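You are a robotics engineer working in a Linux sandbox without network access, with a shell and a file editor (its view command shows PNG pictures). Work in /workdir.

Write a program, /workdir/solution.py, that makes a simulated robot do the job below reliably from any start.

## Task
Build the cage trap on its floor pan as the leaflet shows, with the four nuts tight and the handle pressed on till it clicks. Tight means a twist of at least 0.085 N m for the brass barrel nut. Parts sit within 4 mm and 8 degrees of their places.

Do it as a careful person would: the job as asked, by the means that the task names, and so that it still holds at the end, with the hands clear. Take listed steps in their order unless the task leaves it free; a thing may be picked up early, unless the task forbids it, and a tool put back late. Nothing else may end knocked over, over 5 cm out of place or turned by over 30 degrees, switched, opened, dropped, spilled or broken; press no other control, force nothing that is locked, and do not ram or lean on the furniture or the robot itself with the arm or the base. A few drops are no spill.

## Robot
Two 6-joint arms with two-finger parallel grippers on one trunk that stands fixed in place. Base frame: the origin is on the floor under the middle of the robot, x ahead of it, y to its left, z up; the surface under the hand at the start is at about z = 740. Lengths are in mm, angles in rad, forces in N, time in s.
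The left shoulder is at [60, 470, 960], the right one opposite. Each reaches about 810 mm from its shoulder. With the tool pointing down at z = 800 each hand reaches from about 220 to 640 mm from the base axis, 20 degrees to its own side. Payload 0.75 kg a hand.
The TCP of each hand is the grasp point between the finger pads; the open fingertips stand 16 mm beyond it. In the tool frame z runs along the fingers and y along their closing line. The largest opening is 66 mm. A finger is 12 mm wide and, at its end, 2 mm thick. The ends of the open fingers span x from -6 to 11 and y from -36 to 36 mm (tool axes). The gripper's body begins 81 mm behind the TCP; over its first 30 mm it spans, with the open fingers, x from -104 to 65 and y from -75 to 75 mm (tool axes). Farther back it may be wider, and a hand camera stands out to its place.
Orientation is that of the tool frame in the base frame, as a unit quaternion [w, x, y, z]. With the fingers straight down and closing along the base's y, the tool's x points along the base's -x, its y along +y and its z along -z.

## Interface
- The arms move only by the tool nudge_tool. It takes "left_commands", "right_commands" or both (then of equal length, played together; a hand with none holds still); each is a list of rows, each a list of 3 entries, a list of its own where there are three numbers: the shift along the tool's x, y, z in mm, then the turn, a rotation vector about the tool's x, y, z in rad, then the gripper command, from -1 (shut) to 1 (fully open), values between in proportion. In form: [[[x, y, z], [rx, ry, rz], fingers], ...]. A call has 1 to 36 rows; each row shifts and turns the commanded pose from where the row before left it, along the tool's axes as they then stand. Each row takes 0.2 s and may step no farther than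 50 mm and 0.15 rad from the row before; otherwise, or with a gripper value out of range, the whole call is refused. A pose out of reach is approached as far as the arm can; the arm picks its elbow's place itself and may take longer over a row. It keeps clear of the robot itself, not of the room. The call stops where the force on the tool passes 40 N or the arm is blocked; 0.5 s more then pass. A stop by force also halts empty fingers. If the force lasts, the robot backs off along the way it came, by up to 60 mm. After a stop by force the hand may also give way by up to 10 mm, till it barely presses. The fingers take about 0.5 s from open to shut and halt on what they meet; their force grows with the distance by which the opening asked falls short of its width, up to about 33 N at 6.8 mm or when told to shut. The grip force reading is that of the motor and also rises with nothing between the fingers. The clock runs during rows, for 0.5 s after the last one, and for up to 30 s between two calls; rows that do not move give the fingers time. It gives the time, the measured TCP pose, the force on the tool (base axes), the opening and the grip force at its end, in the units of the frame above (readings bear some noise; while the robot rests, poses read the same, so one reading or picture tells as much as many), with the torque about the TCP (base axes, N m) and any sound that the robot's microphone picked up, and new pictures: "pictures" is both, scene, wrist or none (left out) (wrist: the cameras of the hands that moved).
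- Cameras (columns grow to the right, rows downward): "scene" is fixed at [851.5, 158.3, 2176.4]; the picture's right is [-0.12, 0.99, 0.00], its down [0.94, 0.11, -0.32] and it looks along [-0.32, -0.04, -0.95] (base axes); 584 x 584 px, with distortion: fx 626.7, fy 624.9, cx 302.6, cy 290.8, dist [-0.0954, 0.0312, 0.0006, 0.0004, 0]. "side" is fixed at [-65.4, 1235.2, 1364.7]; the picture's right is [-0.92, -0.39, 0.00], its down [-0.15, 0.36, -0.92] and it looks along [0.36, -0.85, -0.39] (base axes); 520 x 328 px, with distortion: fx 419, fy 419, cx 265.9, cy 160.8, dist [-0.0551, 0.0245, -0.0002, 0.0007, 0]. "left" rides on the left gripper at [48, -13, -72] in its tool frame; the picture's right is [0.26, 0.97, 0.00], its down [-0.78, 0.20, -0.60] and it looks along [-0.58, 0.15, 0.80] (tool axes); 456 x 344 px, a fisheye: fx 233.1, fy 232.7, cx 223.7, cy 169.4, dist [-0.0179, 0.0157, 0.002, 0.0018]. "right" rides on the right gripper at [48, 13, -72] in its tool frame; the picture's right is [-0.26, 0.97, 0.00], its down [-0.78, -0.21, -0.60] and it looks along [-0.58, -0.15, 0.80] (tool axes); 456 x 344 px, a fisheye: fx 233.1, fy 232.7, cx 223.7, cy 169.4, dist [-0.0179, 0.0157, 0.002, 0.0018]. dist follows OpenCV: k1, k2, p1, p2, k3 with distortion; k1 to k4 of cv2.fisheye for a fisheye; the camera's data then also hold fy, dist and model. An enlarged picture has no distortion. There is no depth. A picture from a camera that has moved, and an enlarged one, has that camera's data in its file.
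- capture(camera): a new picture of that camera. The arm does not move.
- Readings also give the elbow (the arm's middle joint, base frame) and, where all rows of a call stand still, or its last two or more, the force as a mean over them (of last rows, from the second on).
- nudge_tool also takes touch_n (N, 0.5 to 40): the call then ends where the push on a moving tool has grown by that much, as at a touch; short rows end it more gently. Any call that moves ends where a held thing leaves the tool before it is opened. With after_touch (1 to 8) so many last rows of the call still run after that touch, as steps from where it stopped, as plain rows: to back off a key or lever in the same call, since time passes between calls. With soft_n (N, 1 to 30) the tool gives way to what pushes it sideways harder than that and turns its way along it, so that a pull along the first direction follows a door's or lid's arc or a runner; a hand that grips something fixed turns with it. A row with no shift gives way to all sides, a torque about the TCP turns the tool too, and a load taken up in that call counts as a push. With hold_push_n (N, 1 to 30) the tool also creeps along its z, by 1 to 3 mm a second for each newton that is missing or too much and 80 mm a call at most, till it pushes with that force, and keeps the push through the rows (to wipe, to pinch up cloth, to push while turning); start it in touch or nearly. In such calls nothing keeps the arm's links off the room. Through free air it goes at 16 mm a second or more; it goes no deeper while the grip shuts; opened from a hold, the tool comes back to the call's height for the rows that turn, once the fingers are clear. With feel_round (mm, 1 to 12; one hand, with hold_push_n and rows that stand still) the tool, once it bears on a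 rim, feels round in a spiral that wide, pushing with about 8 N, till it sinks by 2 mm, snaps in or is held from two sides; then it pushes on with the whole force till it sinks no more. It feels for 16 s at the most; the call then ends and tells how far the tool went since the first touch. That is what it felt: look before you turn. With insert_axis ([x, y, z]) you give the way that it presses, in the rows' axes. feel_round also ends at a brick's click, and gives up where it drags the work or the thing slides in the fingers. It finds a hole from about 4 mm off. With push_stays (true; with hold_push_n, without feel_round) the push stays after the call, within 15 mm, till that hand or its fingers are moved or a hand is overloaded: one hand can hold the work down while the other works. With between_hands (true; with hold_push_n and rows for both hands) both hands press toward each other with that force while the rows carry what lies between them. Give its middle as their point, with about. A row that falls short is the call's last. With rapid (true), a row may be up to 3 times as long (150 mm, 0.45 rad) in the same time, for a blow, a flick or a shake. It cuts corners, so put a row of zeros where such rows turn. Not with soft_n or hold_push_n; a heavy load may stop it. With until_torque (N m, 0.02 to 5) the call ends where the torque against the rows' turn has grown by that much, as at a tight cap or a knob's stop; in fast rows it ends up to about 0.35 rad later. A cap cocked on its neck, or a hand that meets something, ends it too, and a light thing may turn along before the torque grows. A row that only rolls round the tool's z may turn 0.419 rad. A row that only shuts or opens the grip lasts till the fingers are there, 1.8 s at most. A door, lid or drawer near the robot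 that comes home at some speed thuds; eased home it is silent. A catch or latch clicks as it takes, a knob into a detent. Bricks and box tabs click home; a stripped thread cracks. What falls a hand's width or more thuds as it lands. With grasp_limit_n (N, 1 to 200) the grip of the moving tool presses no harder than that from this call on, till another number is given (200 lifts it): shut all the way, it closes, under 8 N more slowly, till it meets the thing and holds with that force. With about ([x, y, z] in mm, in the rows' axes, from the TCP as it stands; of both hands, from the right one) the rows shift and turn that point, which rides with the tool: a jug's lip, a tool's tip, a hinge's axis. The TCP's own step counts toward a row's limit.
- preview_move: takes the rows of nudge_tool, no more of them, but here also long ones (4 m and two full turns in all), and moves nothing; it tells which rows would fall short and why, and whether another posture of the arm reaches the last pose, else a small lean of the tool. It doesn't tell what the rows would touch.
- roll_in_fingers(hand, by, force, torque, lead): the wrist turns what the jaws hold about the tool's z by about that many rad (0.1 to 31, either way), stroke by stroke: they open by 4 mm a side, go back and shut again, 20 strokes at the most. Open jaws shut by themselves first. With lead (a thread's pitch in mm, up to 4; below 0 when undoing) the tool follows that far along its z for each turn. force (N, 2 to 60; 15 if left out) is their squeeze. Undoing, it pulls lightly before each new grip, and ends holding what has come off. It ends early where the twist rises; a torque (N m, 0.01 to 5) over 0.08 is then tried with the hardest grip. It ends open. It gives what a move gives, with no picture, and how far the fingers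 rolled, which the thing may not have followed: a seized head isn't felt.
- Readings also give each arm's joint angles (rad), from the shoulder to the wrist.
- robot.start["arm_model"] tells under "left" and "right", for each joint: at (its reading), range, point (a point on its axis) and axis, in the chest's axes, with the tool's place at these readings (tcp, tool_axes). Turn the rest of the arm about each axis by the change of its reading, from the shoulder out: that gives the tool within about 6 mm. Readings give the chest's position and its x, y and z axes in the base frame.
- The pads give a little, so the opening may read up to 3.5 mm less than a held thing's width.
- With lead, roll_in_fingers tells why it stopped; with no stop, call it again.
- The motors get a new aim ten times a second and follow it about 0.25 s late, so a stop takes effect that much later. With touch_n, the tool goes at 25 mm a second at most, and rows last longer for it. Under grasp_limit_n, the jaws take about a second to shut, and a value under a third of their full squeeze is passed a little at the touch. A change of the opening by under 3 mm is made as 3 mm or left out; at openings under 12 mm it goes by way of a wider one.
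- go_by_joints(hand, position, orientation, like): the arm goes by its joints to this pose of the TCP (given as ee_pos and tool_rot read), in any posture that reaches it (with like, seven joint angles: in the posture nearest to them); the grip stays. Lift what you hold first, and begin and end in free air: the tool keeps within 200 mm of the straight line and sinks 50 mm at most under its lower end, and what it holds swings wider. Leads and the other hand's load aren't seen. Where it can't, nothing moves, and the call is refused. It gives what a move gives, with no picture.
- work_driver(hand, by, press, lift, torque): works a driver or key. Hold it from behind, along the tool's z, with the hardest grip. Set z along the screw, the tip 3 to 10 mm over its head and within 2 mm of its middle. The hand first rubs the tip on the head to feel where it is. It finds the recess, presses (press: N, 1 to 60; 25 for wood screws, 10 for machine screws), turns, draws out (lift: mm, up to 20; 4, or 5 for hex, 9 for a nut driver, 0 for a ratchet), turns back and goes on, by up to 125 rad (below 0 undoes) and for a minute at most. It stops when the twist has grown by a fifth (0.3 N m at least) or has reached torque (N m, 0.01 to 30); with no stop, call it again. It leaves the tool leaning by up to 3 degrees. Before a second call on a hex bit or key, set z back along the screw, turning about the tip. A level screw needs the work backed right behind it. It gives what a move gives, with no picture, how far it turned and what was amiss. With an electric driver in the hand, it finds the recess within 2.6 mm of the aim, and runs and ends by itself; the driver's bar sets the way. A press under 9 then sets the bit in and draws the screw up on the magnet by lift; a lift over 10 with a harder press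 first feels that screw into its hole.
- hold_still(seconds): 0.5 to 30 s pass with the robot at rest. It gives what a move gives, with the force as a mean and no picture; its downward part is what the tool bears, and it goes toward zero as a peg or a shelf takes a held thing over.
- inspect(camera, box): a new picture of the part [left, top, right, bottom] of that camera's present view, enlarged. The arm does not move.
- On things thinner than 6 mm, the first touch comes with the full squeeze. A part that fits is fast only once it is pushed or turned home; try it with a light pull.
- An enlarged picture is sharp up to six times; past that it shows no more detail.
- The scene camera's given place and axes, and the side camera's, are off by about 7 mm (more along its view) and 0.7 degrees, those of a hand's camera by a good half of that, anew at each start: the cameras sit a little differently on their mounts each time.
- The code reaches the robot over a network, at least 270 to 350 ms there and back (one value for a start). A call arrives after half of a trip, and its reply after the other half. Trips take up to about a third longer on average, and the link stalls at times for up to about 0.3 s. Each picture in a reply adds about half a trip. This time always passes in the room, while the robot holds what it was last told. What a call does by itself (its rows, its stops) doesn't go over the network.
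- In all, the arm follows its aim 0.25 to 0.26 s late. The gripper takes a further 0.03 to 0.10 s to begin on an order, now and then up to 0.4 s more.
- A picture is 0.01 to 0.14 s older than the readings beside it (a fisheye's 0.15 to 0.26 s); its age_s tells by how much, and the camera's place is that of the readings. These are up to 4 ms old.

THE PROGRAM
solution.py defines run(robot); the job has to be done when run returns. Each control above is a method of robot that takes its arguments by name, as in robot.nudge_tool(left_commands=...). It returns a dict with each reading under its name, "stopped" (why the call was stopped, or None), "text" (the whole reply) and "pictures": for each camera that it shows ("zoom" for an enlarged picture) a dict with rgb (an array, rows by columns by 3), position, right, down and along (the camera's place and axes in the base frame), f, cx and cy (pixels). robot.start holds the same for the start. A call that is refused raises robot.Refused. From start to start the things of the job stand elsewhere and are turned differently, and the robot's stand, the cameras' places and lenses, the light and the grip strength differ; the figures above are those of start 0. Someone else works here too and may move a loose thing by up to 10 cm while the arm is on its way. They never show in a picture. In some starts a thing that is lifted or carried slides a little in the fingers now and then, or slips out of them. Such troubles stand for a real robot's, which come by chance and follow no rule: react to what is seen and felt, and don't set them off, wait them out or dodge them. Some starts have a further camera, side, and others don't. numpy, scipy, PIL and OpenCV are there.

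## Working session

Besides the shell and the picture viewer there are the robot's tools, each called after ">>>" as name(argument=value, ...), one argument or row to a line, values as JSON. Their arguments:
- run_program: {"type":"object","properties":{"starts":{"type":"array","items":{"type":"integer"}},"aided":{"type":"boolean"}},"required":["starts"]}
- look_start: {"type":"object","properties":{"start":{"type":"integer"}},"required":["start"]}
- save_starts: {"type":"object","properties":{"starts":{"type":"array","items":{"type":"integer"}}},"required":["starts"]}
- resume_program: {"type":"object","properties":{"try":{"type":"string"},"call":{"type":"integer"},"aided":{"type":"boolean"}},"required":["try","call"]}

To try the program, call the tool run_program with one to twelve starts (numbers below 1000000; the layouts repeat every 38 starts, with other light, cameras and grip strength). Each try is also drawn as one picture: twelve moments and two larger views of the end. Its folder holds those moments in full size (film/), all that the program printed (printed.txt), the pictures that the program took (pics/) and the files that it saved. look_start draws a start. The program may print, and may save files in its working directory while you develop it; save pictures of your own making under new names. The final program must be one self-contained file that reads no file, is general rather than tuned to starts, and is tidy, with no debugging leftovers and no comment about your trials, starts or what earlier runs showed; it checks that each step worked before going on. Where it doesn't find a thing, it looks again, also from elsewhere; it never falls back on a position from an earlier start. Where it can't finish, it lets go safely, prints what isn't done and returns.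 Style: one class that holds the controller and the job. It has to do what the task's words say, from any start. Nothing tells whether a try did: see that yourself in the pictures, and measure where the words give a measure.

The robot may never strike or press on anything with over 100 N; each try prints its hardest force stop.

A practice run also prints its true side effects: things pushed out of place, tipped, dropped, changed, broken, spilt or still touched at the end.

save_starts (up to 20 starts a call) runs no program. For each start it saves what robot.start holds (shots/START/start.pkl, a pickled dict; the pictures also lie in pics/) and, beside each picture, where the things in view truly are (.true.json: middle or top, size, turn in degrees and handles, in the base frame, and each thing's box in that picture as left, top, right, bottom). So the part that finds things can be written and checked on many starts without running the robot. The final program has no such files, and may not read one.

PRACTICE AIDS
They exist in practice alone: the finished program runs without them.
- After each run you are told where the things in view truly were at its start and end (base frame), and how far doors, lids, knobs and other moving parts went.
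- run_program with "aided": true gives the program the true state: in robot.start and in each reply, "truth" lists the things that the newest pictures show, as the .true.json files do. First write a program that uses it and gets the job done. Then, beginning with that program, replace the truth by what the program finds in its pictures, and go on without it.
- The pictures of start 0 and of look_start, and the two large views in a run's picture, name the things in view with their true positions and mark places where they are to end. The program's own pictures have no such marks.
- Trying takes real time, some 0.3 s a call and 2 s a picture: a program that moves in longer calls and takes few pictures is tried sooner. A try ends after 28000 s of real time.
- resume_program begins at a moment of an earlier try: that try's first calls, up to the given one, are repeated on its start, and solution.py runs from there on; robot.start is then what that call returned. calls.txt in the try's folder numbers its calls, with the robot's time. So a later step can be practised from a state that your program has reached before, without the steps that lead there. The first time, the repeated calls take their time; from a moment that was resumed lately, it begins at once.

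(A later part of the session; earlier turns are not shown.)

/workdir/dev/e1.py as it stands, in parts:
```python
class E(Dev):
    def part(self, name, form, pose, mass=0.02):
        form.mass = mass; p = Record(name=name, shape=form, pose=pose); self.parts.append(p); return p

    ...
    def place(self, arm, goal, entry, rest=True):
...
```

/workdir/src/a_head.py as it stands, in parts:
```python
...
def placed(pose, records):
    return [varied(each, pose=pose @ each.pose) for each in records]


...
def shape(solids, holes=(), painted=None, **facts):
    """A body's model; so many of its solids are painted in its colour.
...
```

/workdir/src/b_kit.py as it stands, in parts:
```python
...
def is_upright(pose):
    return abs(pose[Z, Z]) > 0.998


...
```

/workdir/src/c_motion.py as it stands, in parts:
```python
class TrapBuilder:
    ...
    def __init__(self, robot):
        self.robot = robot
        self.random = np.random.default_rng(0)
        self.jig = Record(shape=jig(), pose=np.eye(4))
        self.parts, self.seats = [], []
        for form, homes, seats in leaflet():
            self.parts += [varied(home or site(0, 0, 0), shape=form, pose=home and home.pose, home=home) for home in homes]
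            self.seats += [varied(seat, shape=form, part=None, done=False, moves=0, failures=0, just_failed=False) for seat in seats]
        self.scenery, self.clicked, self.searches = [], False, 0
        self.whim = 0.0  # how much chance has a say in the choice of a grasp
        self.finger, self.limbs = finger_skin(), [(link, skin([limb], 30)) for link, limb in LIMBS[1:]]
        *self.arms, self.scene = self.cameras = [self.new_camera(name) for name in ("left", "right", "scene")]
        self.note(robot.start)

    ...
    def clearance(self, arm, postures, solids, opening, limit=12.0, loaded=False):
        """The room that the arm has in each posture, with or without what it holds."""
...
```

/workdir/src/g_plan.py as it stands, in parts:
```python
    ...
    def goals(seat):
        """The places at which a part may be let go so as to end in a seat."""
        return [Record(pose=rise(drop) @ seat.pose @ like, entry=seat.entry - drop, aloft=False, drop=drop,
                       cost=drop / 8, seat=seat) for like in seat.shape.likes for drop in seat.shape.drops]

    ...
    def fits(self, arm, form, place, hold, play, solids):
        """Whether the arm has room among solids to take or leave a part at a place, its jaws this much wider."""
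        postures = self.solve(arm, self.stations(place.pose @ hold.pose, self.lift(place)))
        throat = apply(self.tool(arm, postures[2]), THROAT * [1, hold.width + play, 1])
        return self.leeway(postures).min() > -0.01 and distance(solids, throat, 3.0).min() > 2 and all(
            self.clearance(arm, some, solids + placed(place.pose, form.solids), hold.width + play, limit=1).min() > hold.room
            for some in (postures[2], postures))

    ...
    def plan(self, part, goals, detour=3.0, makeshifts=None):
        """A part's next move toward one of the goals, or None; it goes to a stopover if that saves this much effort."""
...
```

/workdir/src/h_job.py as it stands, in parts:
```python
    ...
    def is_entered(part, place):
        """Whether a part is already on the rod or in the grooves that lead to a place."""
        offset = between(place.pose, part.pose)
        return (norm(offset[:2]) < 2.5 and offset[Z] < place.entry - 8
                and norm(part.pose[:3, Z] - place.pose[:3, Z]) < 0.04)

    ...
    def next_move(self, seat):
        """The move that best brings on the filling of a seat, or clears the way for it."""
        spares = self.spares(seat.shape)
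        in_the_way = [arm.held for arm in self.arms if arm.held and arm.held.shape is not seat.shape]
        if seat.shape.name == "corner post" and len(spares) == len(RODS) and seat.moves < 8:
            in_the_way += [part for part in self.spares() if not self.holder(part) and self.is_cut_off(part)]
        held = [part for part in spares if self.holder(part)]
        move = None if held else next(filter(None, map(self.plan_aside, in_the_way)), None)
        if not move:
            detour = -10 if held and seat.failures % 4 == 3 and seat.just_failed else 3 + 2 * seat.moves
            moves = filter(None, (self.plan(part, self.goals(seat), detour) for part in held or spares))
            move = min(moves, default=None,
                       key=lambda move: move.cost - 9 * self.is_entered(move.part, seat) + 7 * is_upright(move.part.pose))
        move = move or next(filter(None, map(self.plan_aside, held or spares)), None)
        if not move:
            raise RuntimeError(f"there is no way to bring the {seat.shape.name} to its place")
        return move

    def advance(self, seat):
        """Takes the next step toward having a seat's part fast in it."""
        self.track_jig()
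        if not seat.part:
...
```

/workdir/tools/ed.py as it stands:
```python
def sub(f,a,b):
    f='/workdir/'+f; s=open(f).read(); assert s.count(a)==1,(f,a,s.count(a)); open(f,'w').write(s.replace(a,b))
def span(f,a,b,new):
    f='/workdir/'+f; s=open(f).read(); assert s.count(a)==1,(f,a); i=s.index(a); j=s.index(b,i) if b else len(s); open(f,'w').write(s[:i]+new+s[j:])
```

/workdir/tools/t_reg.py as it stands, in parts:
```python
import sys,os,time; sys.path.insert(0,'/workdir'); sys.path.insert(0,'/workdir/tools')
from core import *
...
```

```bash
cd /workdir && cat dev/harness.py dev/job.py tools/ed.py tools/lg.sh tools/build.py; cat tools/mock.py
```

```text
import os, pickle, time, traceback, sys
np.set_printoptions(precision=2, suppress=True, linewidth=200)
START = int(os.getcwd().rsplit('start', 1)[1].split('_')[0]) if 'start' in os.getcwd() else -1


class Proxy:
    def __init__(self, robot):
        self._r = robot; self.start = robot.start; self.Refused = robot.Refused; self.n = 0; self.t = 0; self.truth = robot.start.get('truth')
        self.f = open('replies.txt', 'w')

    def __getattr__(self, k):
        def call(**kw):
            r = getattr(self._r, k)(**kw); self.n += 1; self.t = r.get('t', self.t)
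            if r.get('truth'): self.truth = r['truth']
            extra = [l for l in r['text'].split('\n') if l and not l.startswith(('left_', 'right_', 't:', 'chest', 'truth'))]
            self.f.write(f"{self.n} {k} t={self.t} {' | '.join(extra)[:600]}\n"); self.f.flush()
            if k != 'inspect' and (r['stopped'] or r.get('heard')): log('SOUND', r['stopped'], r.get('heard'))
            return r
        return call


OBS = open('obs.pkl', 'wb'); MOV = open('mov.pkl', 'wb'); LOG = open('log.txt', 'w'); T0 = time.time(); PX = None
def log(*a):
    print(f"[{PX.n if PX else 0} t{PX.t if PX else 0:.0f} w{time.time()-T0:.0f}]", *[round(float(x), 2) if isinstance(x, (float, np.floating)) else x for x in a], file=LOG, flush=True)


class Dev(TrapBuilder):
    shot = 0

    def __init__(self, robot):
        global PX
        PX = Proxy(robot)
        super().__init__(PX)

    def draw(self, views, form, pose, solids, tag, before=None):
        ims = []
        state = self.random.bit_generator.state
        for v in views:
            im = np.ascontiguousarray(v.image[:, :, ::-1].astype(np.uint8))
            if form is not None:
                for p, col in ((before, (255, 255, 0)), (pose, (0, 0, 255))):
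                    if p is not None:
                        for u, w in self.outline(v, form, p, solids).pixels: cv2.circle(im, (int(u * 16), int(w * 16)), 10, col, -1, cv2.LINE_AA, 4)
            cv2.putText(im, f'{PX.n} {tag} {v.camera.name}', (3, 12), 0, .45, (0, 255, 255), 1)
            ims.append(cv2.resize(im, (456 * im.shape[1] // im.shape[0], 456), interpolation=cv2.INTER_AREA))
        self.random.bit_generator.state = state
        os.makedirs('dbg', exist_ok=True); Dev.shot += 1
        if ims: cv2.imwrite(f'dbg/{PX.n:04d}_{Dev.shot:03d}_{tag.split()[0]}.jpg', np.hstack(ims), [1, 88])

    def register(self, views):
        p0 = views[0].pose; ok = super().register(views); f = self.lastfit
        log('register', views[0].camera.name, ok, 'match', f.match, f.count, 'step', f.step * [1, 1, 1, 1e3, 1e3, 1e3], 'moved', between(p0, views[0].pose) * [1, 1, 1, 1e3, 1e3, 1e3])
        self.draw(views, self.jig.shape, np.eye(4), self.kit_solids(self.jig), 'reg %.2f' % f.match)
        return ok

    def save(self, tag):
        d = {k: v for k, v in vars(self).items() if k not in ('robot', 'lastfit', 'fitlog', 'lastviews')}
        d['reply'] = {k: v for k, v in self.reply.items() if k != 'pictures'}
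        os.makedirs('state', exist_ok=True); pickle.dump(d, open(f'state/{PX.n:04d}_{tag}.pkl', 'wb')); log('saved', tag)

    def load(self, path):
        vars(self).update(pickle.load(open(path, 'rb')))
        forms = {f.name: f for f, _, _ in leaflet()}
        for p in self.parts + self.seats: p.shape = forms[p.shape.name]
        for s, new in zip(self.seats, [s for _, _, seats in leaflet() for s in seats]): vars(s).update(vars(new))
        self.jig.shape = jig(); self.note(self.robot.start)

    def true(self, part):
        """True centre (kit frame) of the nearest like thing."""
        if not PX.truth: return None
        if not hasattr(self, 'origin'):
            o = shift([60, 470, 960])[:3, 3] - self.arms[0].base[:3, 3]
            self.origin = np.r_[np.round((o[:2] - [470, 60]) / 50) * 50 + [470, 60], 758]
        c = [np.array(t.get('centre', t.get('top'))) - self.origin for t in PX.truth if part.shape.name.split()[-1] in t['name']]
        m = apply(part.pose, part.shape.middle)
        return min(c, key=lambda v: norm(v - m)) if c else None

    def force(self, arm):
        return np.array(self.reply[arm.name + '_ft_force']), np.array(self.reply[arm.name + '_wrist_torque'])

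    def pictures(self, *a, **k):
        self.lastviews = super().pictures(*a, **k); return self.lastviews

    fitlog = []

    def align(self, *a, **k):
        self.lastfit = super().align(*a, **k); self.fitlog = self.fitlog[-3:] + [self.lastfit]; return self.lastfit

    def observe(self, part, cameras, *a):
        p0 = part.pose; ok = super().observe(part, cameras, *a); who = sys._getframe(1).f_code.co_name; ms = ' '.join('%.2f' % f.match for f in self.fitlog)
        log('observe', who, part.shape.name, ok, 'match', ms, self.lastfit.count, 'step', (between(p0 @ shift(part.shape.middle), part.pose @ shift(part.shape.middle)) * MM).round(1),
            'at', apply(part.pose, part.shape.middle).round(1), 'true', self.true(part))
        self.draw(self.lastviews, part.shape, part.pose, self.kit_solids(part), f'{who} {part.shape.name} {ms}')
        views = [varied(v, image=cv2.imencode('.jpg', v.image.astype(np.uint8), [1, 96])[1], maps={}, camera=v.camera.name) for v in self.lastviews]
        pickle.dump(dict(n=PX.n, who=who, name=part.shape.name, before=p0, after=part.pose, ok=ok, args=a, views=views, solids=self.kit_solids(part), true=self.true(part)), OBS); OBS.flush()
        return ok

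    def survey(self):
        super().survey()
        for p in self.parts:
            if not p.home: log('  part', p.shape.name, None if p.pose is None else (p.pose[:3, 3], p.pose[:3, 2]))

    def next_move(self, seat):
        t = time.process_time(); m = super().next_move(seat)
        log('PLAN', m.part.shape.name, m.arm.name, 'pinch', apply(m.hold.pose, PINCH), 'z', (m.part.pose @ m.hold.pose)[:3, 2], '->', 'air' if m.place.aloft else '', m.place.pose[:3, 3],
            (m.place.pose @ m.hold.pose)[:3, 2], 'q', self.solve(m.arm, m.place.pose @ m.hold.pose), 'drop', m.place.drop, 'cost', m.cost, 'room', m.hold.room, 'cpu', time.process_time() - t)
        return m

    def follow(self, arm, postures, *a, **k):
        q0, c0 = arm.joints, arm.command; super().follow(arm, postures, *a, **k)
        pickle.dump(dict(n=PX.n, arm=arm.name, q0=q0, c0=c0, postures=postures, q=arm.joints, c=arm.command, k=k, mass=arm.held.shape.mass if arm.held else 0, x=arm.miss.copy(), who=sys._getframe(1).f_code.co_name), MOV); MOV.flush()
        who = '<'.join(f.name for f in traceback.extract_stack()[-2:-6:-1] if f.name not in ('advance', 'assemble', 'carry', 'run', 'build'))
        P = shift(PINCH); miss = between(self.tool(arm, postures[-1]) @ P, self.tool(arm) @ P) * MM
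        log('   ', arm.name[0], who, len(postures), 'at', apply(self.tool(arm), PINCH).round(1), 'miss', miss.round(1), 'F', *self.force(arm), 'o', arm.opening,
            *(('part', arm.held.pose[:3, 3].round(1)) if arm.held else ()))

    def shut(self, arm, *a, **k):
        try: super().shut(arm, *a, **k)
        finally: log('shut', arm.name, a, arm.opening, self.reply[arm.name + '_finger_force'], 'F', *self.force(arm))

    def recover(self, *a):
        log('RECOVER', traceback.format_exc().split('\n')[-2]); super().recover(*a)

    def advance(self, seat):
        if not seat.moves and not seat.failures: log('=====', seat.shape.name, seat.pose[:3, 3])
        super().advance(seat)
        if seat.done: self.save(seat.shape.name.split()[-1])


MM = np.array([1, 1, 1, 1e3, 1e3, 1e3])
def run(robot):
    b = Dev(robot)
    try:
        b.build()
    except Exception:
        log(traceback.format_exc()); print(traceback.format_exc()[-300:])
    log('END')
def sub(f,a,b):
    f='/workdir/'+f; s=open(f).read(); assert s.count(a)==1,(f,a,s.count(a)); open(f,'w').write(s.replace(a,b))
def span(f,a,b,new):
    f='/workdir/'+f; s=open(f).read(); assert s.count(a)==1,(f,a); i=s.index(a); j=s.index(b,i) if b else len(s); open(f,'w').write(s[:i]+new+s[j:])
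#!/bin/bash
# lg.sh RUN FROM TO [m]  : log lines between calls; m = with motion lines
awk -v a=$2 -v b=$3 '{n=substr($1,2)+0} n>=a&&n<=b' /workdir/runs/$1/log.txt | { [ -z "$4" ] && grep -v "]     " || cat; } | sed 's/  */ /g; s/\[ /[/g; s/ \]/]/g; s/ w[0-9]*\]/]/; s/\. / /g; s/\.\]/]/g' | cut -c1-${W:-210}
import glob,sys,os
os.chdir('/workdir')
src=''.join(open(f).read() for f in sorted(glob.glob('src/[a-z]_*.py')))
open('core.py','w').write(src)
if len(sys.argv)>1:
    if sys.argv[1]=='final': open('solution.py','w').write(src)
    else: open('solution.py','w').write(src+'\n\n'+open('dev/harness.py').read()+'\n\n'+open(f'dev/{sys.argv[2]}.py').read())
"""Kinematic mock: planner, routing and reach on given layouts (no physics, no pictures)."""
from off import *
import time,traceback,os
VERB=os.environ.get('V')
class Robot:
    class Refused(Exception): pass
    def __init__(s):
        s.q={'left':np.array([.8,-.25,1.85,0,1.5,0]),'right':np.array([-.8,-.25,1.85,0,1.5,0])}; s.cmd={k:chain(v)[-1] for k,v in s.q.items()}; s.open={'left':66,'right':66}; s.t=0; s.n=0; s.width=0; s.pics=0
        s.start=s.reply(); s.start['pictures']={k:dict(position=[0,0,0],right=[1,0,0],down=[0,1,0],along=[0,0,1]) for k in('scene','left','right')}
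    def reply(s):
        r=dict(stopped=None,heard='snap',t=s.t)
        for k,q in s.q.items():
            sd=1 if k=='left' else -1; T=shift([60,470*sd,960])@chain(q)[-1]
            r[k+'_ee_pos']=T[:3,3]; r[k+'_tool_rot']=np.roll(Rotation.from_matrix(T[:3,:3]).as_quat(),1); r[k+'_joint angles']=np.insert(q*[-sd,1,1,-sd,1,-sd],2,0); r[k+'_opening']=s.open[k]
            r[k+'_ft_force']=r[k+'_wrist_torque']=[0,0,0]; r[k+'_finger_force']=30
        return r
    def nudge_tool(s,left_commands=None,right_commands=None,rapid=False,**kw):
        for k,rows in(('left',left_commands),('right',right_commands)):
            for d,w,g in rows or []:
                assert norm(d)<=50*(1+2*rapid) and norm(w)<=.15*(1+2*rapid) and abs(g)<=1 and len(rows)<=36,(d,w,g)
                s.cmd[k]=s.cmd[k]@motion(np.r_[d,w]); c=unchain(s.cmd[k]); tq=gravity_torque(c,0.02); c=c+SAG*tq; f=STICTION+STICTION_GAIN*abs(tq)
                assert abs(c-s.q[k]).max()<1.0,(c,s.q[k])
                s.q[k]=np.clip(s.q[k],c-f,c+f); o=max((g+1)*33,s.width-1) if g>-1 or s.open[k]>s.width else s.open[k]
                if g==-1 and 'grasp_limit_n' not in kw: o=s.open[k]
                s.t+=.2+.4*(o!=s.open[k] and not any(d)); s.open[k]=o
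        s.t+=.85; s.n+=1; return s.reply()
class B(TrapBuilder):
    def observe(self,part,cams,*a): self.robot.pics+=len(cams); self.robot.t+=.5*len(cams); return True
    def shut(self,arm,width,sq): self.robot.width=width; super().shut(arm,width,sq)
    def survey(self): raise RuntimeError('survey')
    def track_jig(self): pass
    def synchronise(self,arm,q): pass
    def next_move(self,seat):
        if seat is not getattr(self,'cur',None):
            self.trace+=', ' if getattr(self,'cur',None) and self.cur.shape is seat.shape else ' |'+seat.shape.name.split()[-1][:4]; self.cur=seat
        t=time.process_time(); m=super().next_move(seat); self.tplan+=time.process_time()-t; part=m.part
        self.trace+=f" {m.arm.name[0].upper()}{'' if m.place.seat else 'air' if m.place.aloft else 'down'}{m.place.drop or ''}{'~%.2f/%.1f'%(norm(between(m.hold.pose,m.hold.approach.pose)[3:]),m.hold.approach.room) if m.hold.approach else ''}"+('' if part.shape is seat.shape else f'[{part.shape.name}]')
        if VERB: print('   plan',part.shape.name,m.arm.name,'cost %.1f'%m.cost,'cpu %.1f'%(time.process_time()-t),'pinch',apply(m.hold.pose,PINCH),'z',(part.pose@m.hold.pose)[:3,2],'->',m.place.pose[:3,3],(m.place.pose@m.hold.pose)[:3,2],self.solve(m.arm,m.place.pose@m.hold.pose))
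        return m
    def route(self,*a,**k):
        t=time.process_time(); r=super().route(*a,**k); self.troute+=time.process_time()-t; return r
    tplan=troute=0
    def tighten(self,part,rod):
        part.pose=rise(NUT_SEAT+8-apply(part.pose,part.shape.middle)[2])@part.pose; super().tighten(part,rod)
    flip=True
    def wring(self,*a): super().wring(*a); self.flip=not self.flip; return self.flip
    def best_stroke(self,seat):
        r=super().best_stroke(seat); self.trace+=f" ({r[0].name[0]}{np.ptp(r[2]):.1f}/{np.degrees(np.arccos(-r[1].pose[2,2])):.0f})"; return r
    def recover(self):
        e=f' ERR[{sys.exc_info()[1]}]'.replace('there is no way to bring the ','no way ').replace(' to its place','')
        if 'no way' in e and not self.trace.rstrip('+').endswith(e) and os.environ.get('WHY'): why(self,next(s for s in self.seats if not s.done))
        self.trace+='+' if self.trace.rstrip('+').endswith(e) else e
        if VERB: traceback.print_exc()
        if os.environ.get('DUMP'):
            tb=sys.exc_info()[2]
            while tb.tb_next: tb=tb.tb_next
            pickle.dump((self,{k:v for k,v in tb.tb_frame.f_locals.items() if isinstance(v,(np.ndarray,Record,float,int))}),open(os.environ['DUMP'],'wb')); sys.exit()
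        super().recover()
def room(b,arm,form,place,hold,play,solids):
    solids=solids+placed(place.pose,form.solids)
    q=b.solve(arm,b.stations(place.pose@hold.pose,b.lift(place))); pts,g=b.hand_points(arm,hold.width+play); out=[]
    for i,qq in enumerate(q):
        P=apply(b.tool(arm,qq),pts); d=distance(solids,P)-g; k=d.argmin(); out.append((round(float(d[k]),1),i,pts[k],P[k]))
    return round(float(min(b.clearance(arm,q,solids,hold.width+play,limit=1).min(),100*b.leeway(q).min())),1),min(out,key=lambda o:o[0]),round(float(b.leeway(q).min()),2)
def why(b,seat):
    form=seat.shape; part=b.spares(form)[0]; solids=b.kit_solids(part)+b.scenery
    print('WHY',form.name,part.pose[:3,3],'z',part.pose[:3,2],'y',part.pose[:3,1])
    for pl,lean in((part,LEAN),(b.goals(seat)[len(form.drops)-1],form.lean)):
        e=b.efforts(form,[pl],form.grasps,lean); rs=[(room(b,b.arms[a],form,pl,form.grasps[g],7,solids),int(a),(pl.pose@form.grasps[g].pose)[:3,2],apply(form.grasps[g].pose,PINCH)) for a,_,g in ranked(e)]
        print('   reachable',len(rs),'min shortfall',[shortfall(inv(a.base)@pl.pose@np.array([g.pose for g in form.grasps])).min().round() for a in b.arms])
        for r in sorted(rs,key=lambda r:-r[0][0])[:2]: print('     ',r)
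def loose_for(s,b,rng):
    L=pickle.load(open('/workdir/v/loose2.pkl','rb'))
    if s in (1,2,4,7,10,14,16,19): return L[s]
    out=[]
    if s<20:
        for t in truth(s):
            for n in('nut','bait cup'):
                if t['name'].endswith(n): out.append((n,shift([*t['kit'][:2],float(ground(t['kit']))])))
    return out
def trial(s,off=None):
    rng=np.random.default_rng(s); r=Robot(); b=B(r); dx,dy=off or OFF[s%20]; to_kit=shift([-470.-dx,-60-dy,-758]); b.scenery=ROOM+placed(to_kit,STAND); b.trace=''
    st=load('/workdir/runs/014_start1/state/*cal.pkl')
    for a,o in zip(b.arms,st.arms):
        a.base=to_kit@a.nominal_base@motion(rng.normal(0,[6,6,6,.005,.005,.005])); a.zero=rng.normal(0,[.015,.008,.01,.045,.03,.05]); a.mount=o.nominal_mount
    L=loose_for(s,b,rng)
    for p in b.parts:
        k=next((k for k,(n,_) in enumerate(L) if n==p.shape.name),None)
        if p.pose is None and k is not None: p.pose=L.pop(k)[1]
    for p in b.parts:
        while p.pose is None:
            far=rng.random()<.2 and p.shape.name!='nut'
            xy=[rng.uniform(85,150),rng.uniform(-150,150)] if far else [rng.uniform(-225,-30),rng.uniform(-430,60)]
            rests=p.shape.rests; edge=ground(np.array(xy))<0
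            R=turn(Z,rng.uniform(0,7))@(np.eye(4) if not edge or rng.random()<.4 else turn(Y,rng.choice([-1,1])*np.pi/2) if p.shape.name!='bait cup' else np.eye(4))
            T=shift([*xy,0])@R@shift(-p.shape.paint.mean(0)); P=apply(T,p.shape.skin)
            if len(set(ground(apply(T,p.shape.paint))))>1: continue
            T=rise((ground(P)-P[:,2]).max())@T
            if apply(T,p.shape.skin)[:,2].min()<ground(np.array(xy))+1 and distance(b.kit_solids()[1:]+ROOM[1:],apply(T,p.shape.skin)).min()>14: p.pose=T
    t0=time.time(); ok=True
    for a in b.arms: b.note(r.reply()); a.command=a.joints; b.park(a)
    while True:
        try: b.assemble(); break
        except RuntimeError as e:
            ok=False; b.trace+=f' FAIL[{e}]'; seat=next(s for s in b.seats if not s.done)
            p=seat.part or next((a.held for a in b.arms if a.held),None) or b.spares(seat.shape)[0]; p.pose=seat.pose; seat.part=p; seat.done=True
            for a in b.arms: a.held=None; b.loosen(a,66)
    print(s,(dx,dy),'OK' if ok else 'FAILED',f'sim {r.t:.0f} calls {r.n} pics {r.pics} cpu {time.time()-t0:.0f} plan {b.tplan:.0f} route {b.troute:.0f}',b.trace,flush=True)
if __name__=='__main__':
    for a in sys.argv[1:]:
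        v=[int(x) for x in a.split(',')]; trial(v[0],v[1:] or None)
```

```bash
cd /workdir && cat > /tmp/e.py <<'EOF'
import sys; sys.path.insert(0,'/workdir/tools')
from ed import *
sub('src/g_plan.py','''            self.clearance(arm, some, solids + placed(place.pose, form.solids), hold.width + play, limit=1).min() > hold.room
            for some in (postures[2], postures))''','''            self.clearance(arm, some, solids + placed(place.pose, form.solids), hold.width + play, limit=1).min()
            > hold.room - self.daring for some in (postures[2], postures))''')
sub('src/c_motion.py','''        self.whim = 0.0  # how much chance has a say in the choice of a grasp
''','''        self.whim = 0.0  # how much chance has a say in the choice of a grasp
        self.daring = 0.0  # how much of the room round the fingers a grasp may do without
''')
span('src/h_job.py','''        move = None if held else next(filter(None, map(self.plan_aside, in_the_way)), None)''','''    def advance(self''','''        detour = -10 if held and seat.failures % 4 == 3 and seat.just_failed else 3 + 2 * seat.moves
        for self.daring in (0, 1.5, 3):
            if not held and (move := next(filter(None, map(self.plan_aside, in_the_way)), None)):
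                return move
            if moves := list(filter(None, (self.plan(part, self.goals(seat), detour) for part in held or spares))):
                return min(moves, key=lambda move: move.cost - 9 * self.is_entered(move.part, seat)
                           + 7 * is_upright(move.part.pose))
            if move := next(filter(None, map(self.plan_aside, held or spares)), None):
                return move
        raise RuntimeError(f"there is no way to bring the {seat.shape.name} to its place")

''')
EOF
python3 /tmp/e.py && python3 tools/build.py dev job && cd tools && OMP_NUM_THREADS=1 timeout 500 python3 mock.py 10 14 2>&1 | cut -c1-900
```

```text
10 (50, -100) OK sim 1072 calls 450 pics 154 cpu 23 plan 16 route 4  |trea R |cup R |guar L |post Rair~0.12/0.0[handle] Ldown[handle] Rdown L,  R,  R,  R |pane Lair R,  L |pane L |roof R |nut R (l2.0/45),  R (r2.2/15),  R (l5.2/0),  R (r5.2/0) |hand R3.0 |leve Rdown2 Rdown R |shut Lair R
14 (50, -50) OK sim 995 calls 429 pics 147 cpu 21 plan 14 route 4  |trea L3 |cup R |guar L |post Ldown~0.16/-3.5[lever] Rdown L,  R,  R,  R |pane L8,  L |pane L |roof R |nut Rdown L (l2.0/23),  R (r2.0/23),  R (l5.2/0),  R (r5.2/0) |hand Rair L3.0 |leve R |shut Lair R
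```

```bash
cd /workdir && cat > /tmp/e.py <<'EOF'
import sys; sys.path.insert(0,'/workdir/tools')
from ed import *
sub('dev/harness.py','''    def advance(self, seat):
''','''    def advance(self, seat):
        if time.time() - T0 > 5400 or sum(s.failures for s in self.seats) > 16: raise ValueError('dev limit')
''')
EOF
python3 /tmp/e.py && python3 tools/build.py dev job
```

```text
(no output)
```

>>> run_program(
  starts=[0,13,7,10],
  aided=true,
)

```text
start 0: the program ran to its end; ended at 1890 s after 1039 calls; force stops 0; side effects: none; picture: runs/020_start0/film.png
truly, at the start (base frame, mm): yellow treadle middle [325.0, 182.0, 778.0], turned -90.0 degrees; orange bait cup middle [330.0, 31.0, 771.0], turned 30.0 degrees; grooved corner post middle [388.0, -143.0, 810.0], turned -90.0 degrees; grooved corner post middle [388.0, -205.0, 810.0], turned -90.0 degrees; grooved corner post middle [388.0, -267.0, 810.0], turned -90.0 degrees; grooved corner post middle [388.0, -329.0, 810.0], turned -90.0 degrees; long green side panel middle [555.0, 360.0, 808.0], turned -90.0 degrees; long green side panel middle [490.0, 360.0, 808.0], turned -90.0 degrees; green end panel middle [365.0, 445.0, 808.0], turned 0.0 degrees; low grey bait guard middle [365.0, 375.0, 789.0], turned 0.0 degrees; red drop shutter middle [365.0, 302.0, 825.0], turned 0.0 degrees; trap roof middle [515.0, -240.0, 786.0], turned -90.0 degrees; blue trigger lever middle [599.0, 102.0, 748.0], turned -88.0 degrees; brass barrel nut middle [273.0, -188.0, 766.0], turned 21.0 degrees; brass barrel nut middle [330.0, -280.0, 766.0], turned 32.0 degrees; brass barrel nut middle [424.0, -306.0, 766.0], turned -177.0 degrees
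truly, at the end (base frame, mm): yellow treadle middle [471.0, 54.0, 773.0], turned -90.0 degrees; orange bait cup middle [471.0, 143.0, 774.0], turned -150.0 degrees; grooved corner post middle [521.0, 168.0, 813.0], turned -179.0 degrees; grooved corner post middle [422.0, -46.0, 813.0], turned 0.0 degrees; grooved corner post middle [520.0, -46.0, 813.0], turned 90.0 degrees; grooved corner post middle [422.0, 168.0, 813.0], turned -90.0 degrees; long green side panel middle [419.0, 60.0, 815.0], turned -90.0 degrees; long green side panel middle [523.0, 60.0, 815.0], turned 90.0 degrees; green end panel middle [472.0, 171.0, 815.0], turned -1.0 degrees; low grey bait guard middle [471.0, 113.0, 792.0], turned 180.0 degrees; red drop shutter middle [471.0, -50.0, 832.0], turned 0.0 degrees; trap roof middle [470.0, 60.0, 882.0], turned -90.0 degrees; blue trigger lever middle [470.0, -14.0, 877.0], turned -91.0 degrees; brass barrel nut middle [523.0, 171.0, 877.0], turned -24.0 degrees; brass barrel nut middle [419.0, 171.0, 877.0], turned -23.0 degrees; brass barrel nut middle [523.0, -49.0, 877.0], turned 78.0 degrees
Trying again, since the corner post sticks 118 mm above its place.
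Trying again, since the corner post sticks 118 mm above its place.
Trying again, since the corner post has missed its way in.
Trying again, since the roof has missed its way in.
Trying again, since the roof has missed its way in.
Trying again, since the right hand is held up.
Trying again, since the nut sticks 7 mm above its place.

start 13: the program ran to its end; ended at 857 s after 491 calls; force stops 0; side effects: none; picture: runs/020_start13/film.png
truly, at the start (base frame, mm): yellow treadle middle [425.0, 132.0, 778.0], turned -90.0 degrees; orange bait cup middle [374.0, -134.0, 771.0], turned 84.0 degrees; grooved corner post middle [488.0, -193.0, 810.0], turned -90.0 degrees; grooved corner post middle [488.0, -255.0, 810.0], turned -90.0 degrees; grooved corner post middle [488.0, -317.0, 810.0], turned -90.0 degrees; grooved corner post middle [488.0, -379.0, 810.0], turned -90.0 degrees; long green side panel middle [655.0, 310.0, 808.0], turned -90.0 degrees; long green side panel middle [590.0, 310.0, 808.0], turned -90.0 degrees; green end panel middle [465.0, 395.0, 808.0], turned 0.0 degrees; low grey bait guard middle [465.0, 325.0, 789.0], turned 0.0 degrees; red drop shutter middle [465.0, 252.0, 825.0], turned 0.0 degrees; trap roof middle [615.0, -290.0, 786.0], turned -90.0 degrees; blue trigger lever middle [430.0, -27.0, 766.0], turned 88.0 degrees; brass barrel nut middle [512.0, -151.0, 766.0], turned -177.0 degrees; brass barrel nut middle [480.0, -411.0, 766.0], turned -110.0 degrees; brass barrel nut middle [449.0, -325.0, 766.0], turned -78.0 degrees
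truly, at the end (base frame, mm): yellow treadle middle [569.0, 3.0, 773.0], turned -90.0 degrees; orange bait cup middle [569.0, 91.0, 774.0], turned 175.0 degrees; grooved corner post middle [620.0, 117.0, 813.0], turned 180.0 degrees; grooved corner post middle [488.0, -255.0, 810.0], turned -90.0 degrees; grooved corner post middle [402.0, -227.0, 811.0], turned -152.0 degrees; grooved corner post middle [488.0, -380.0, 810.0], turned -87.0 degrees; long green side panel middle [655.0, 310.0, 808.0], turned -90.0 degrees; long green side panel middle [590.0, 310.0, 808.0], turned -90.0 degrees; green end panel middle [465.0, 395.0, 808.0], turned 0.0 degrees; low grey bait guard middle [570.0, 62.0, 792.0], turned 180.0 degrees; red drop shutter middle [465.0, 252.0, 825.0], turned 0.0 degrees; trap roof middle [616.0, -290.0, 786.0], turned -89.0 degrees; blue trigger lever middle [430.0, -27.0, 766.0], turned 88.0 degrees; brass barrel nut middle [409.0, -129.0, 766.0], turned -147.0 degrees; brass barrel nut middle [480.0, -411.0, 766.0], turned -110.0 degrees; brass barrel nut middle [449.0, -325.0, 766.0], turned -78.0 degrees
Trying again, since the bait cup does not sit as it should.
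Trying again, since the right arm was stopped: stopped in row 4 (right hand): the held thing left the tool; the commanded pose is now the measured one.
Trying again, since the corner post is not to be seen in the right hand.
Trying again, since the corner post is not to be seen in the right hand.
Trying again, since the corner post is not to be seen in the right hand.
Trying again, since the corner post is not to be seen in the right hand.
Trying again, since the corner post is not to be seen in the right hand.
Trying again, since the corner post is not to be seen in the right hand.
Trying again, since the corner post is not to be seen in the right hand.
Trying again, since the corner post is not to be seen in the right hand.
Trying again, since the corner post is not to be seen in the right hand.
Trying again, since the corner post is not to be seen in the right hand.
Trying again, since the corner post is not to be seen in the right hand.
Stopped, since the corner post does not get to its place. Not done: corner post, corner post, corner post, long panel, long panel, end panel, roof, nut, nut, nut, nut, handle, lever, shutter.

start 7: the program ran to its end; ended at 1969 s after 1025 calls; force stops 1, the hardest at 40 N; side effects: none; picture: runs/020_start7/film.png
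truly, at the start (base frame, mm): yellow treadle middle [325.0, 132.0, 778.0], turned -90.0 degrees; orange bait cup middle [404.0, -150.0, 771.0], turned 176.0 degrees; grooved corner post middle [388.0, -193.0, 810.0], turned -90.0 degrees; grooved corner post middle [388.0, -255.0, 810.0], turned -90.0 degrees; grooved corner post middle [388.0, -317.0, 810.0], turned -90.0 degrees; grooved corner post middle [388.0, -379.0, 810.0], turned -90.0 degrees; long green side panel middle [555.0, 310.0, 808.0], turned -90.0 degrees; long green side panel middle [490.0, 310.0, 808.0], turned -90.0 degrees; green end panel middle [365.0, 395.0, 808.0], turned 0.0 degrees; low grey bait guard middle [365.0, 325.0, 789.0], turned 0.0 degrees; red drop shutter middle [365.0, 252.0, 825.0], turned 0.0 degrees; trap roof middle [515.0, -290.0, 786.0], turned -90.0 degrees; blue trigger lever middle [288.0, -39.0, 766.0], turned 66.0 degrees; brass barrel nut middle [397.0, -427.0, 766.0], turned -166.0 degrees; brass barrel nut middle [421.0, -329.0, 766.0], turned 170.0 degrees; brass barrel nut middle [349.0, -258.0, 766.0], turned 59.0 degrees
truly, at the end (base frame, mm): yellow treadle middle [472.0, 2.0, 773.0], turned -90.0 degrees; orange bait cup middle [470.0, 93.0, 774.0], turned -70.0 degrees; grooved corner post middle [520.0, 118.0, 813.0], turned -180.0 degrees; grooved corner post middle [520.0, -96.0, 813.0], turned 90.0 degrees; grooved corner post middle [422.0, -97.0, 813.0], turned -1.0 degrees; grooved corner post middle [422.0, 117.0, 813.0], turned -89.0 degrees; long green side panel middle [420.0, 10.0, 815.0], turned -90.0 degrees; long green side panel middle [524.0, 11.0, 815.0], turned -90.0 degrees; green end panel middle [472.0, 120.0, 815.0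], turned 0.0 degrees; low grey bait guard middle [471.0, 62.0, 792.0], turned 180.0 degrees; red drop shutter middle [471.0, -99.0, 832.0], turned 1.0 degrees; trap roof middle [470.0, 11.0, 882.0], turned -90.0 degrees; blue trigger lever middle [470.0, -64.0, 877.0], turned -90.0 degrees; brass barrel nut middle [419.0, 120.0, 877.0], turned 146.0 degrees; brass barrel nut middle [523.0, 121.0, 877.0], turned 131.0 degrees; brass barrel nut middle [523.0, -99.0, 877.0], turned -111.0 degrees
Trying again, since the right arm was stopped: stopped in row 1 (right hand): the force on the tool passed its limit at 40 N (the readings are from after the stop); the commanded pose is now the measured one.
Trying again, since the right arm was stopped: stopped in row 9 (right hand): the held thing left the tool; the commanded pose is now the measured one.
Trying again, since the shutter sticks 98 mm above its place.
Trying again, since the shutter sticks 18 mm above its place.

start 10: the program ran to its end; ended at 494 s after 266 calls; force stops 0; side effects: none; picture: runs/020_start10/film.png
truly, at the start (base frame, mm): yellow treadle middle [375.0, 82.0, 778.0], turned -90.0 degrees; orange bait cup middle [398.0, -22.0, 771.0], turned 59.0 degrees; grooved corner post middle [438.0, -243.0, 810.0], turned -90.0 degrees; grooved corner post middle [438.0, -305.0, 810.0], turned -90.0 degrees; grooved corner post middle [438.0, -367.0, 810.0], turned -90.0 degrees; grooved corner post middle [438.0, -429.0, 810.0], turned -90.0 degrees; long green side panel middle [605.0, 260.0, 808.0], turned -90.0 degrees; long green side panel middle [540.0, 260.0, 808.0], turned -90.0 degrees; green end panel middle [415.0, 345.0, 808.0], turned 0.0 degrees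; low grey bait guard middle [415.0, 275.0, 789.0], turned 0.0 degrees; red drop shutter middle [415.0, 202.0, 825.0], turned 0.0 degrees; trap roof middle [565.0, -340.0, 786.0], turned -90.0 degrees; blue trigger lever middle [293.0, -91.0, 745.0], turned -87.0 degrees; brass barrel nut middle [371.0, -177.0, 766.0], turned 126.0 degrees; brass barrel nut middle [405.0, -367.0, 766.0], turned -72.0 degrees; brass barrel nut middle [473.0, -463.0, 766.0], turned 80.0 degrees
truly, at the end (base frame, mm): yellow treadle middle [518.0, -54.0, 779.0], turned -96.0 degrees; orange bait cup middle [529.0, 34.0, 778.0], turned 112.0 degrees; grooved corner post middle [439.0, -244.0, 810.0], turned -90.0 degrees; grooved corner post middle [439.0, -306.0, 810.0], turned -90.0 degrees; grooved corner post middle [439.0, -368.0, 810.0], turned -90.0 degrees; grooved corner post middle [439.0, -430.0, 810.0], turned -90.0 degrees; long green side panel middle [611.0, 259.0, 808.0], turned -90.0 degrees; long green side panel middle [542.0, 259.0, 808.0], turned -90.0 degrees; green end panel middle [417.0, 344.0, 808.0], turned 0.0 degrees; low grey bait guard middle [525.0, 8.0, 797.0], turned 173.0 degrees; red drop shutter middle [417.0, 200.0, 825.0], turned 0.0 degrees; trap roof middle [566.0, -341.0, 786.0], turned -90.0 degrees; blue trigger lever middle [293.0, -91.0, 745.0], turned -87.0 degrees; brass barrel nut middle [372.0, -178.0, 766.0], turned 125.0 degrees; brass barrel nut middle [406.0, -368.0, 766.0], turned -72.0 degrees; brass barrel nut middle [474.0, -464.0, 766.0], turned 80.0 degrees
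Trying again, since the right hand shut to 0.0 mm instead of 15 mm.
Trying again, since the right hand shut to 0.0 mm instead of 15 mm.
Trying again, since the handle is not where it was.
Trying again, since the left hand is held up.
Trying again, since the left hand is held up.
Trying again, since the left hand is held up.
Trying again, since the left hand is held up.
Trying again, since the left hand is held up.
Trying again, since the left hand is held up.
Trying again, since the left hand is held up.
Trying again, since the left hand is held up.
Trying again, since the left hand is held up.
Stopped, since the corner post does not get to its place. Not done: corner post, corner post, corner post, corner post, long panel, long panel, end panel, roof, nut, nut, nut, nut, handle, lever, shutter.
```

```bash
cd /workdir; W=200 tools/lg.sh 020_start10 0 270 | grep -v "register\|  part " | head -90
```

```text
[71 t94] part bait cup (array([-122.62, 17.97, 0.22]), array([0.02, 0 , 1]))
[71 t94] part nut (array([-148.91, -307.27, -0.25]), array([0., -0., 1]))
[71 t94] part nut (array([-149.1 , -137.12, -0.2]), array([0., -0., 1]))
[71 t94] part nut (array([-114.91, -327.14, -0.18]), array([0., -0., 1]))
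[71 t94] part nut (array([-46.83, -423.14, -0.19]), array([0., -0., 1]))
[71 t94] part handle (array([137.81, 18.89, 3.45]), array([0.04, -1 , -0.01]))
[71 t94] part lever (array([-220.71, -27.37, -11.29]), array([-1 , -0.07, 0.01]))
[71 t94] ===== treadle [0 -7.5 3]
[72 t94] PLAN treadle right pinch [0 41 18] z [-0 0.61 -0.79] -> [0 -7.5 3] [-0 0.61 -0.79] q [0.6 1.08 0.84 0.71 0.97 1.88] drop 0 cost 4.69 room 0 cpu 0.44
[74 t130] observe locate treadle True match 0.82 0.82 0.82 0.82 294 step [-0.3 0.2 -0.2 -0.5 -0.4 0.7] at [-145.3 122.7 19.8] true [-145 122 20]
[77 t136] shut right (32, 200) 30.9 30.8 F [-4.6 -4 1] [0.06 -0.06 -0.03]
[82 t148] observe gauge treadle True match 0.68 0.67 0.67 0.66 426 step [0 0.5 0.6 2.6 0.7 7.8] at [-0.4 -8.3 39.1] true [-1 -9 38]
[91 t160] observe put treadle True match 0.70 0.70 0.58 0.70 601 step [0.4 -0.7 0.7 2.2 -2.8 3.1] at [0.4 -8.2 15.7] true [0 -8 15]
[92 t160] saved treadle
[92 t160] ===== bait cup [0 82 3]
[93 t160] PLAN bait cup right pinch [0 0 19] z [0.59 -0 -0.81] -> [0 82 3] [0.3 0.53 -0.79] q [0.77 1.04 0.92 0.35 0.61 2.69] drop 0 cost 1.41 room 0 cpu 0.38
[96 t173] observe locate bait cup True match 0.73 0.73 0.74 0.74 331 step [0.2 0.4 0 1.4 -1.6 -0] at [-122.2 18.4 13.2] true [-122 18 13]
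[99 t179] shut right (34, 12) 33.0 9.7 F [-0.8 -3.4 1.4] [0 0.05 0]
[105 t194] observe gauge bait cup True match 0.72 0.71 0.71 0.72 559 step [-0.7 1.2 0.1 11.9 -12 0] at [0.1 83.6 37.3] true [0 84 37]
[113 t204] observe put bait cup True match 0.82 0.82 0.82 0.82 510 step [-1.2 0.4 0.3 -1.6 -0.6 0] at [-1.2 82.4 16.3] true [-1 82 16]
[114 t204] saved cup
[114 t204] ===== bait guard [0 52 3]
[115 t204] PLAN bait guard left pinch [23.65 0 46] z [-0.38 0 -0.92] -> [0 52 3] [0.38 -0 -0.92] q [-0.94 1 0.81 0.39 1.07 2.1] drop 0 cost 1.48 room 0 cpu 0.04
[117 t211] observe locate bait guard True match 0.52 0.53 0.53 0.53 201 step [0.4 0.8 -0 -40.4 2.5 2.1] at [-104.6 315.8 31] true [-105 315 31]
[121 t217] shut left (3, 200) 1.9 31.0 F [-0.1 -0.1 5.1] [0.01 0.1 0.06]
[127 t235] observe gauge bait guard True match 0.76 0.76 0.76 0.75 552 step [0.1 -0.2 -0.2 -0.6 5.9 -7.2] at [1.4 51.3 62] true [1 51 62]
[132 t242] observe gauge bait guard True match 0.76 0.77 0.77 0.77 362 step [-0 -0.8 -1.5 7.2 7.6 2.3] at [0.1 51.8 36.7] true [0 51 38]
[137 t248] observe put bait guard True match 0.77 0.77 0.60 0.77 428 step [0.3 -0.2 -1.3 6.2 1.2 1.6] at [0.3 51.8 32.7] true [0 51 34]
[138 t248] saved guard
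[138 t248] ===== corner post [52 110 3]
[139 t248] PLAN handle right pinch [-0.17 -28.81 22.5] z [0.77 0.03 -0.63] -> air [-134.96 85.74 227.66] [-0.08 1 0] q [0.65 0.56 1.63 1.98 1.15 2.47] drop 0 cost 15.47 room -0.6 cpu 4.65
[142 t267] observe locate handle True match 0.39 0.38 0.40 0.43 155 step [2.3 2.2 -3 35 94.5 75.4] at [140.6 6.1 0.4] true None
[147 t276] shut right (15, 200) 25.0 0.0 F [4 4.4 -1.8] [-0.08 0.08 -0.04]
[147 t276] RECOVER RuntimeError: the right hand shut to 0.0 mm instead of 15 mm
[151 t280] PLAN handle right pinch [0.82 -29.01 22.5] z [0.77 0.12 -0.63] -> air [-198.68 42.2 287.67] [0.11 0.99 0] q [0.74 0.14 2.08 2.22 0.96 2.31] drop 0 cost 18.89 room -1.68 cpu 4.36
[153 t287] observe locate handle True match 0.38 0.39 0.41 0.39 148 step [-2.8 0.3 1.8 0.5 10.5 -11.6] at [137.9 6.4 2.1] true None
[158 t296] shut right (15, 200) 25.0 0.0 F [4.5 4.4 -1.8] [-0.07 0.05 -0.11]
[158 t296] RECOVER RuntimeError: the right hand shut to 0.0 mm instead of 15 mm
[161 t298] PLAN handle right pinch [-0.38 -28.15 22.5] z [0.77 0.11 -0.62] -> air [-189.89 137.18 258.68] [0.77 0.26 -0.58] q [1.36 0.65 0.89 -0.82 1.22 -1.02] drop 0 cost 16.28 room -0.6 cpu 4.14
[166 t305] observe observe handle False match 0.17 0.17 0.14 0.18 466 step [0 0 0 0 0 0] at [137.9 6.4 2.1] true None
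[166 t305] observe locate handle False match 0.17 0.17 0.14 0.18 466 step [0 0 0 0 0 0] at [137.9 6.4 2.1] true None
[166 t305] RECOVER RuntimeError: the handle is not where it was
[182 t316] part bait cup (array([-1.16, 82.42, 3.27]), array([-0., 0., 1]))
[182 t316] part nut (array([-148.91, -307.27, -0.25]), array([0., -0., 1]))
[182 t316] part nut (array([-149.1 , -137.12, -0.2]), array([0., -0., 1]))
[182 t316] part nut (array([-114.91, -327.14, -0.18]), array([0., -0., 1]))
[182 t316] part nut (array([-46.83, -423.14, -0.19]), array([0., -0., 1]))
[182 t316] part handle (array([160.16, 70.94, -1.97]), array([-0.54, -0.83, 0.15]))
[182 t316] part lever (array([-220.71, -27.37, -11.29]), array([-1 , -0.07, 0.01]))
[182 t316] PLAN handle left pinch [-0.76 -28.67 22.5] z [0.52 -0.47 -0.72] -> air [-166.43 22.51 215.15] [0.17 -0.64 -0.75] q [-1.02 0.27 1.54 -0.29 0.62 2.2] drop 0 cost 25.24 room -5.5 cpu 4.45
[184 t338] observe locate handle True match 0.76 0.78 0.76 0.76 185 step [1.6 0.6 -0.6 9.4 -5.1 2] at [153.7 59.1 -0.3] true None
[185 t341] RECOVER RuntimeError: the left hand is held up
[189 t345] PLAN handle left pinch [-0.35 -30.94 22.5] z [0.44 -0.42 -0.8] -> air [-170.47 7.58 231.99] [-0.38 -0.92 0] q [-0.68 0.56 1.63 -1.7 1.3 0.64] drop 0 cost 32.92 room -5.5 cpu 4.07
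[191 t354] observe locate handle True match 0.59 0.58 0.58 0.58 160 step [-1 0.2 0.7 -7.4 -3.3 -5.1] at [152.7 59.3 0.4] true None
[192 t357] RECOVER RuntimeError: the left hand is held up
[196 t361] PLAN handle left pinch [0.1 -29.45 22.5] z [0.54 -0.48 -0.69] -> air [-190.07 -15.76 215.57] [-0.29 -0.96 -0.01] q [-0.77 0.54 1.72 -1.84 1.16 0.76] drop 0 cost 25.51 room -4.32 cpu 4.4
[198 t368] observe locate handle True match 0.63 0.63 0.64 0.66 97 step [-1.1 1 0.3 -47.3 34 13.9] at [151.7 60.3 0.7] true None
[200 t372] RECOVER RuntimeError: the left hand is held up
[204 t376] PLAN handle left pinch [-1.3 -28.52 22.5] z [0.5 -0.49 -0.72] -> air [-85.91 -79.11 217.17] [-0.04 -1 -0] q [-0.8 0.73 1.36 -1.97 0.89 -2.47] drop 0 cost 27.63 room -5.5 cpu 4.54
[206 t387] observe locate handle True match 0.76 0.76 0.76 0.76 205 step [1.1 -1.1 -0.9 46.7 -23.8 -9.8] at [152.8 59.2 -0.2] true None
[208 t391] RECOVER RuntimeError: the left hand is held up
[212 t395] PLAN handle left pinch [0.04 -29.63 22.5] z [0.53 -0.47 -0.7] -> air [-189.4 -55.54 242.2] [-0.6 -0.8 0] q [-0.77 0.83 1.07 -1.57 1.42 0.35] drop 0 cost 31.14 room -5.5 cpu 5.17
[217 t406] observe observe handle True match 0.63 0.63 0.63 0.63 348 step [-2.4 0.8 1.4 -5.4 18.1 -8.4] at [150.4 60 1.2] true None
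[217 t406] observe locate handle True match 0.63 0.63 0.63 0.63 348 step [-2.4 0.8 1.4 -5.4 18.1 -8.4] at [150.4 60 1.2] true None
[219 t413] RECOVER RuntimeError: the left hand is held up
[223 t417] PLAN handle left pinch [-1.33 -29.39 22.5] z [0.54 -0.49 -0.69] -> air [-184.96 -26.58 230.58] [0.98 -0.21 0] q [-1.51 0.7 1.37 1.74 1.28 2.64] drop 0 cost 25.76 room -4.53 cpu 4.73
[225 t424] observe locate handle True match 0.46 0.45 0.45 0.45 115 step [-0.5 1.5 -0.1 -4.8 -13.2 3.5] at [149.9 61.5 1.1] true None
[227 t428] RECOVER RuntimeError: the left hand is held up
[231 t433] PLAN handle left pinch [-1.34 -29.05 22.5] z [0.53 -0.48 -0.7] -> air [-164.97 21.61 237.18] [-0.32 -0.66 -0.67] q [-0.79 0.44 1.28 -0.8 1.19 0.52] drop 0 cost 29.76 room -5.32 cpu 5.27
[233 t440] observe locate handle True match 0.52 0.51 0.51 0.52 140 step [2.3 -1.3 -1.1 -38.1 15.5 5.7] at [152.1 60.2 0.1] true None
[235 t445] RECOVER RuntimeError: the left hand is held up
[239 t449] PLAN handle left pinch [0.37 -30.68 22.5] z [0.51 -0.5 -0.7] -> air [-207.25 -87.85 242] [0.8 -0.6 0] q [-1.48 0.6 1.52 2.05 0.91 2.47] drop 0 cost 28.2 room -5.5 cpu 4.69
[241 t456] observe locate handle True match 0.54 0.53 0.54 0.54 102 step [-3.7 0.9 1.3 28.7 -14.3 -29.5] at [148.4 61.1 1.3] true None
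[243 t460] RECOVER RuntimeError: the left hand is held up
[247 t464] PLAN handle left pinch [0.31 -26.93 22.5] z [0.53 -0.51 -0.68] -> air [-151.74 -42.43 222.56] [-0.19 -0.98 0] q [-0.78 0.61 1.56 -1.88 1.06 0.7] drop 0 cost 26.41 room -5.5 cpu 5.5
[249 t472] observe locate handle True match 0.47 0.48 0.47 0.46 141 step [3.4 -0.9 -0.7 9.3 -3.8 17.6] at [151.8 60.1 0.7] true None
[251 t476] RECOVER RuntimeError: the left hand is held up
[254 t480] RECOVER NoneType: None
[255 t482] RECOVER NoneType: None
[256 t483] RECOVER NoneType: None
[257 t484] RECOVER NoneType: None
[258 t485] RECOVER NoneType: None
[259 t486] RECOVER NoneType: None
[260 t487] RECOVER NoneType: None
[261 t488] RECOVER NoneType: None
[262 t489] RECOVER NoneType: None
[263 t490] RECOVER NoneType: None
[266 t494] END
```

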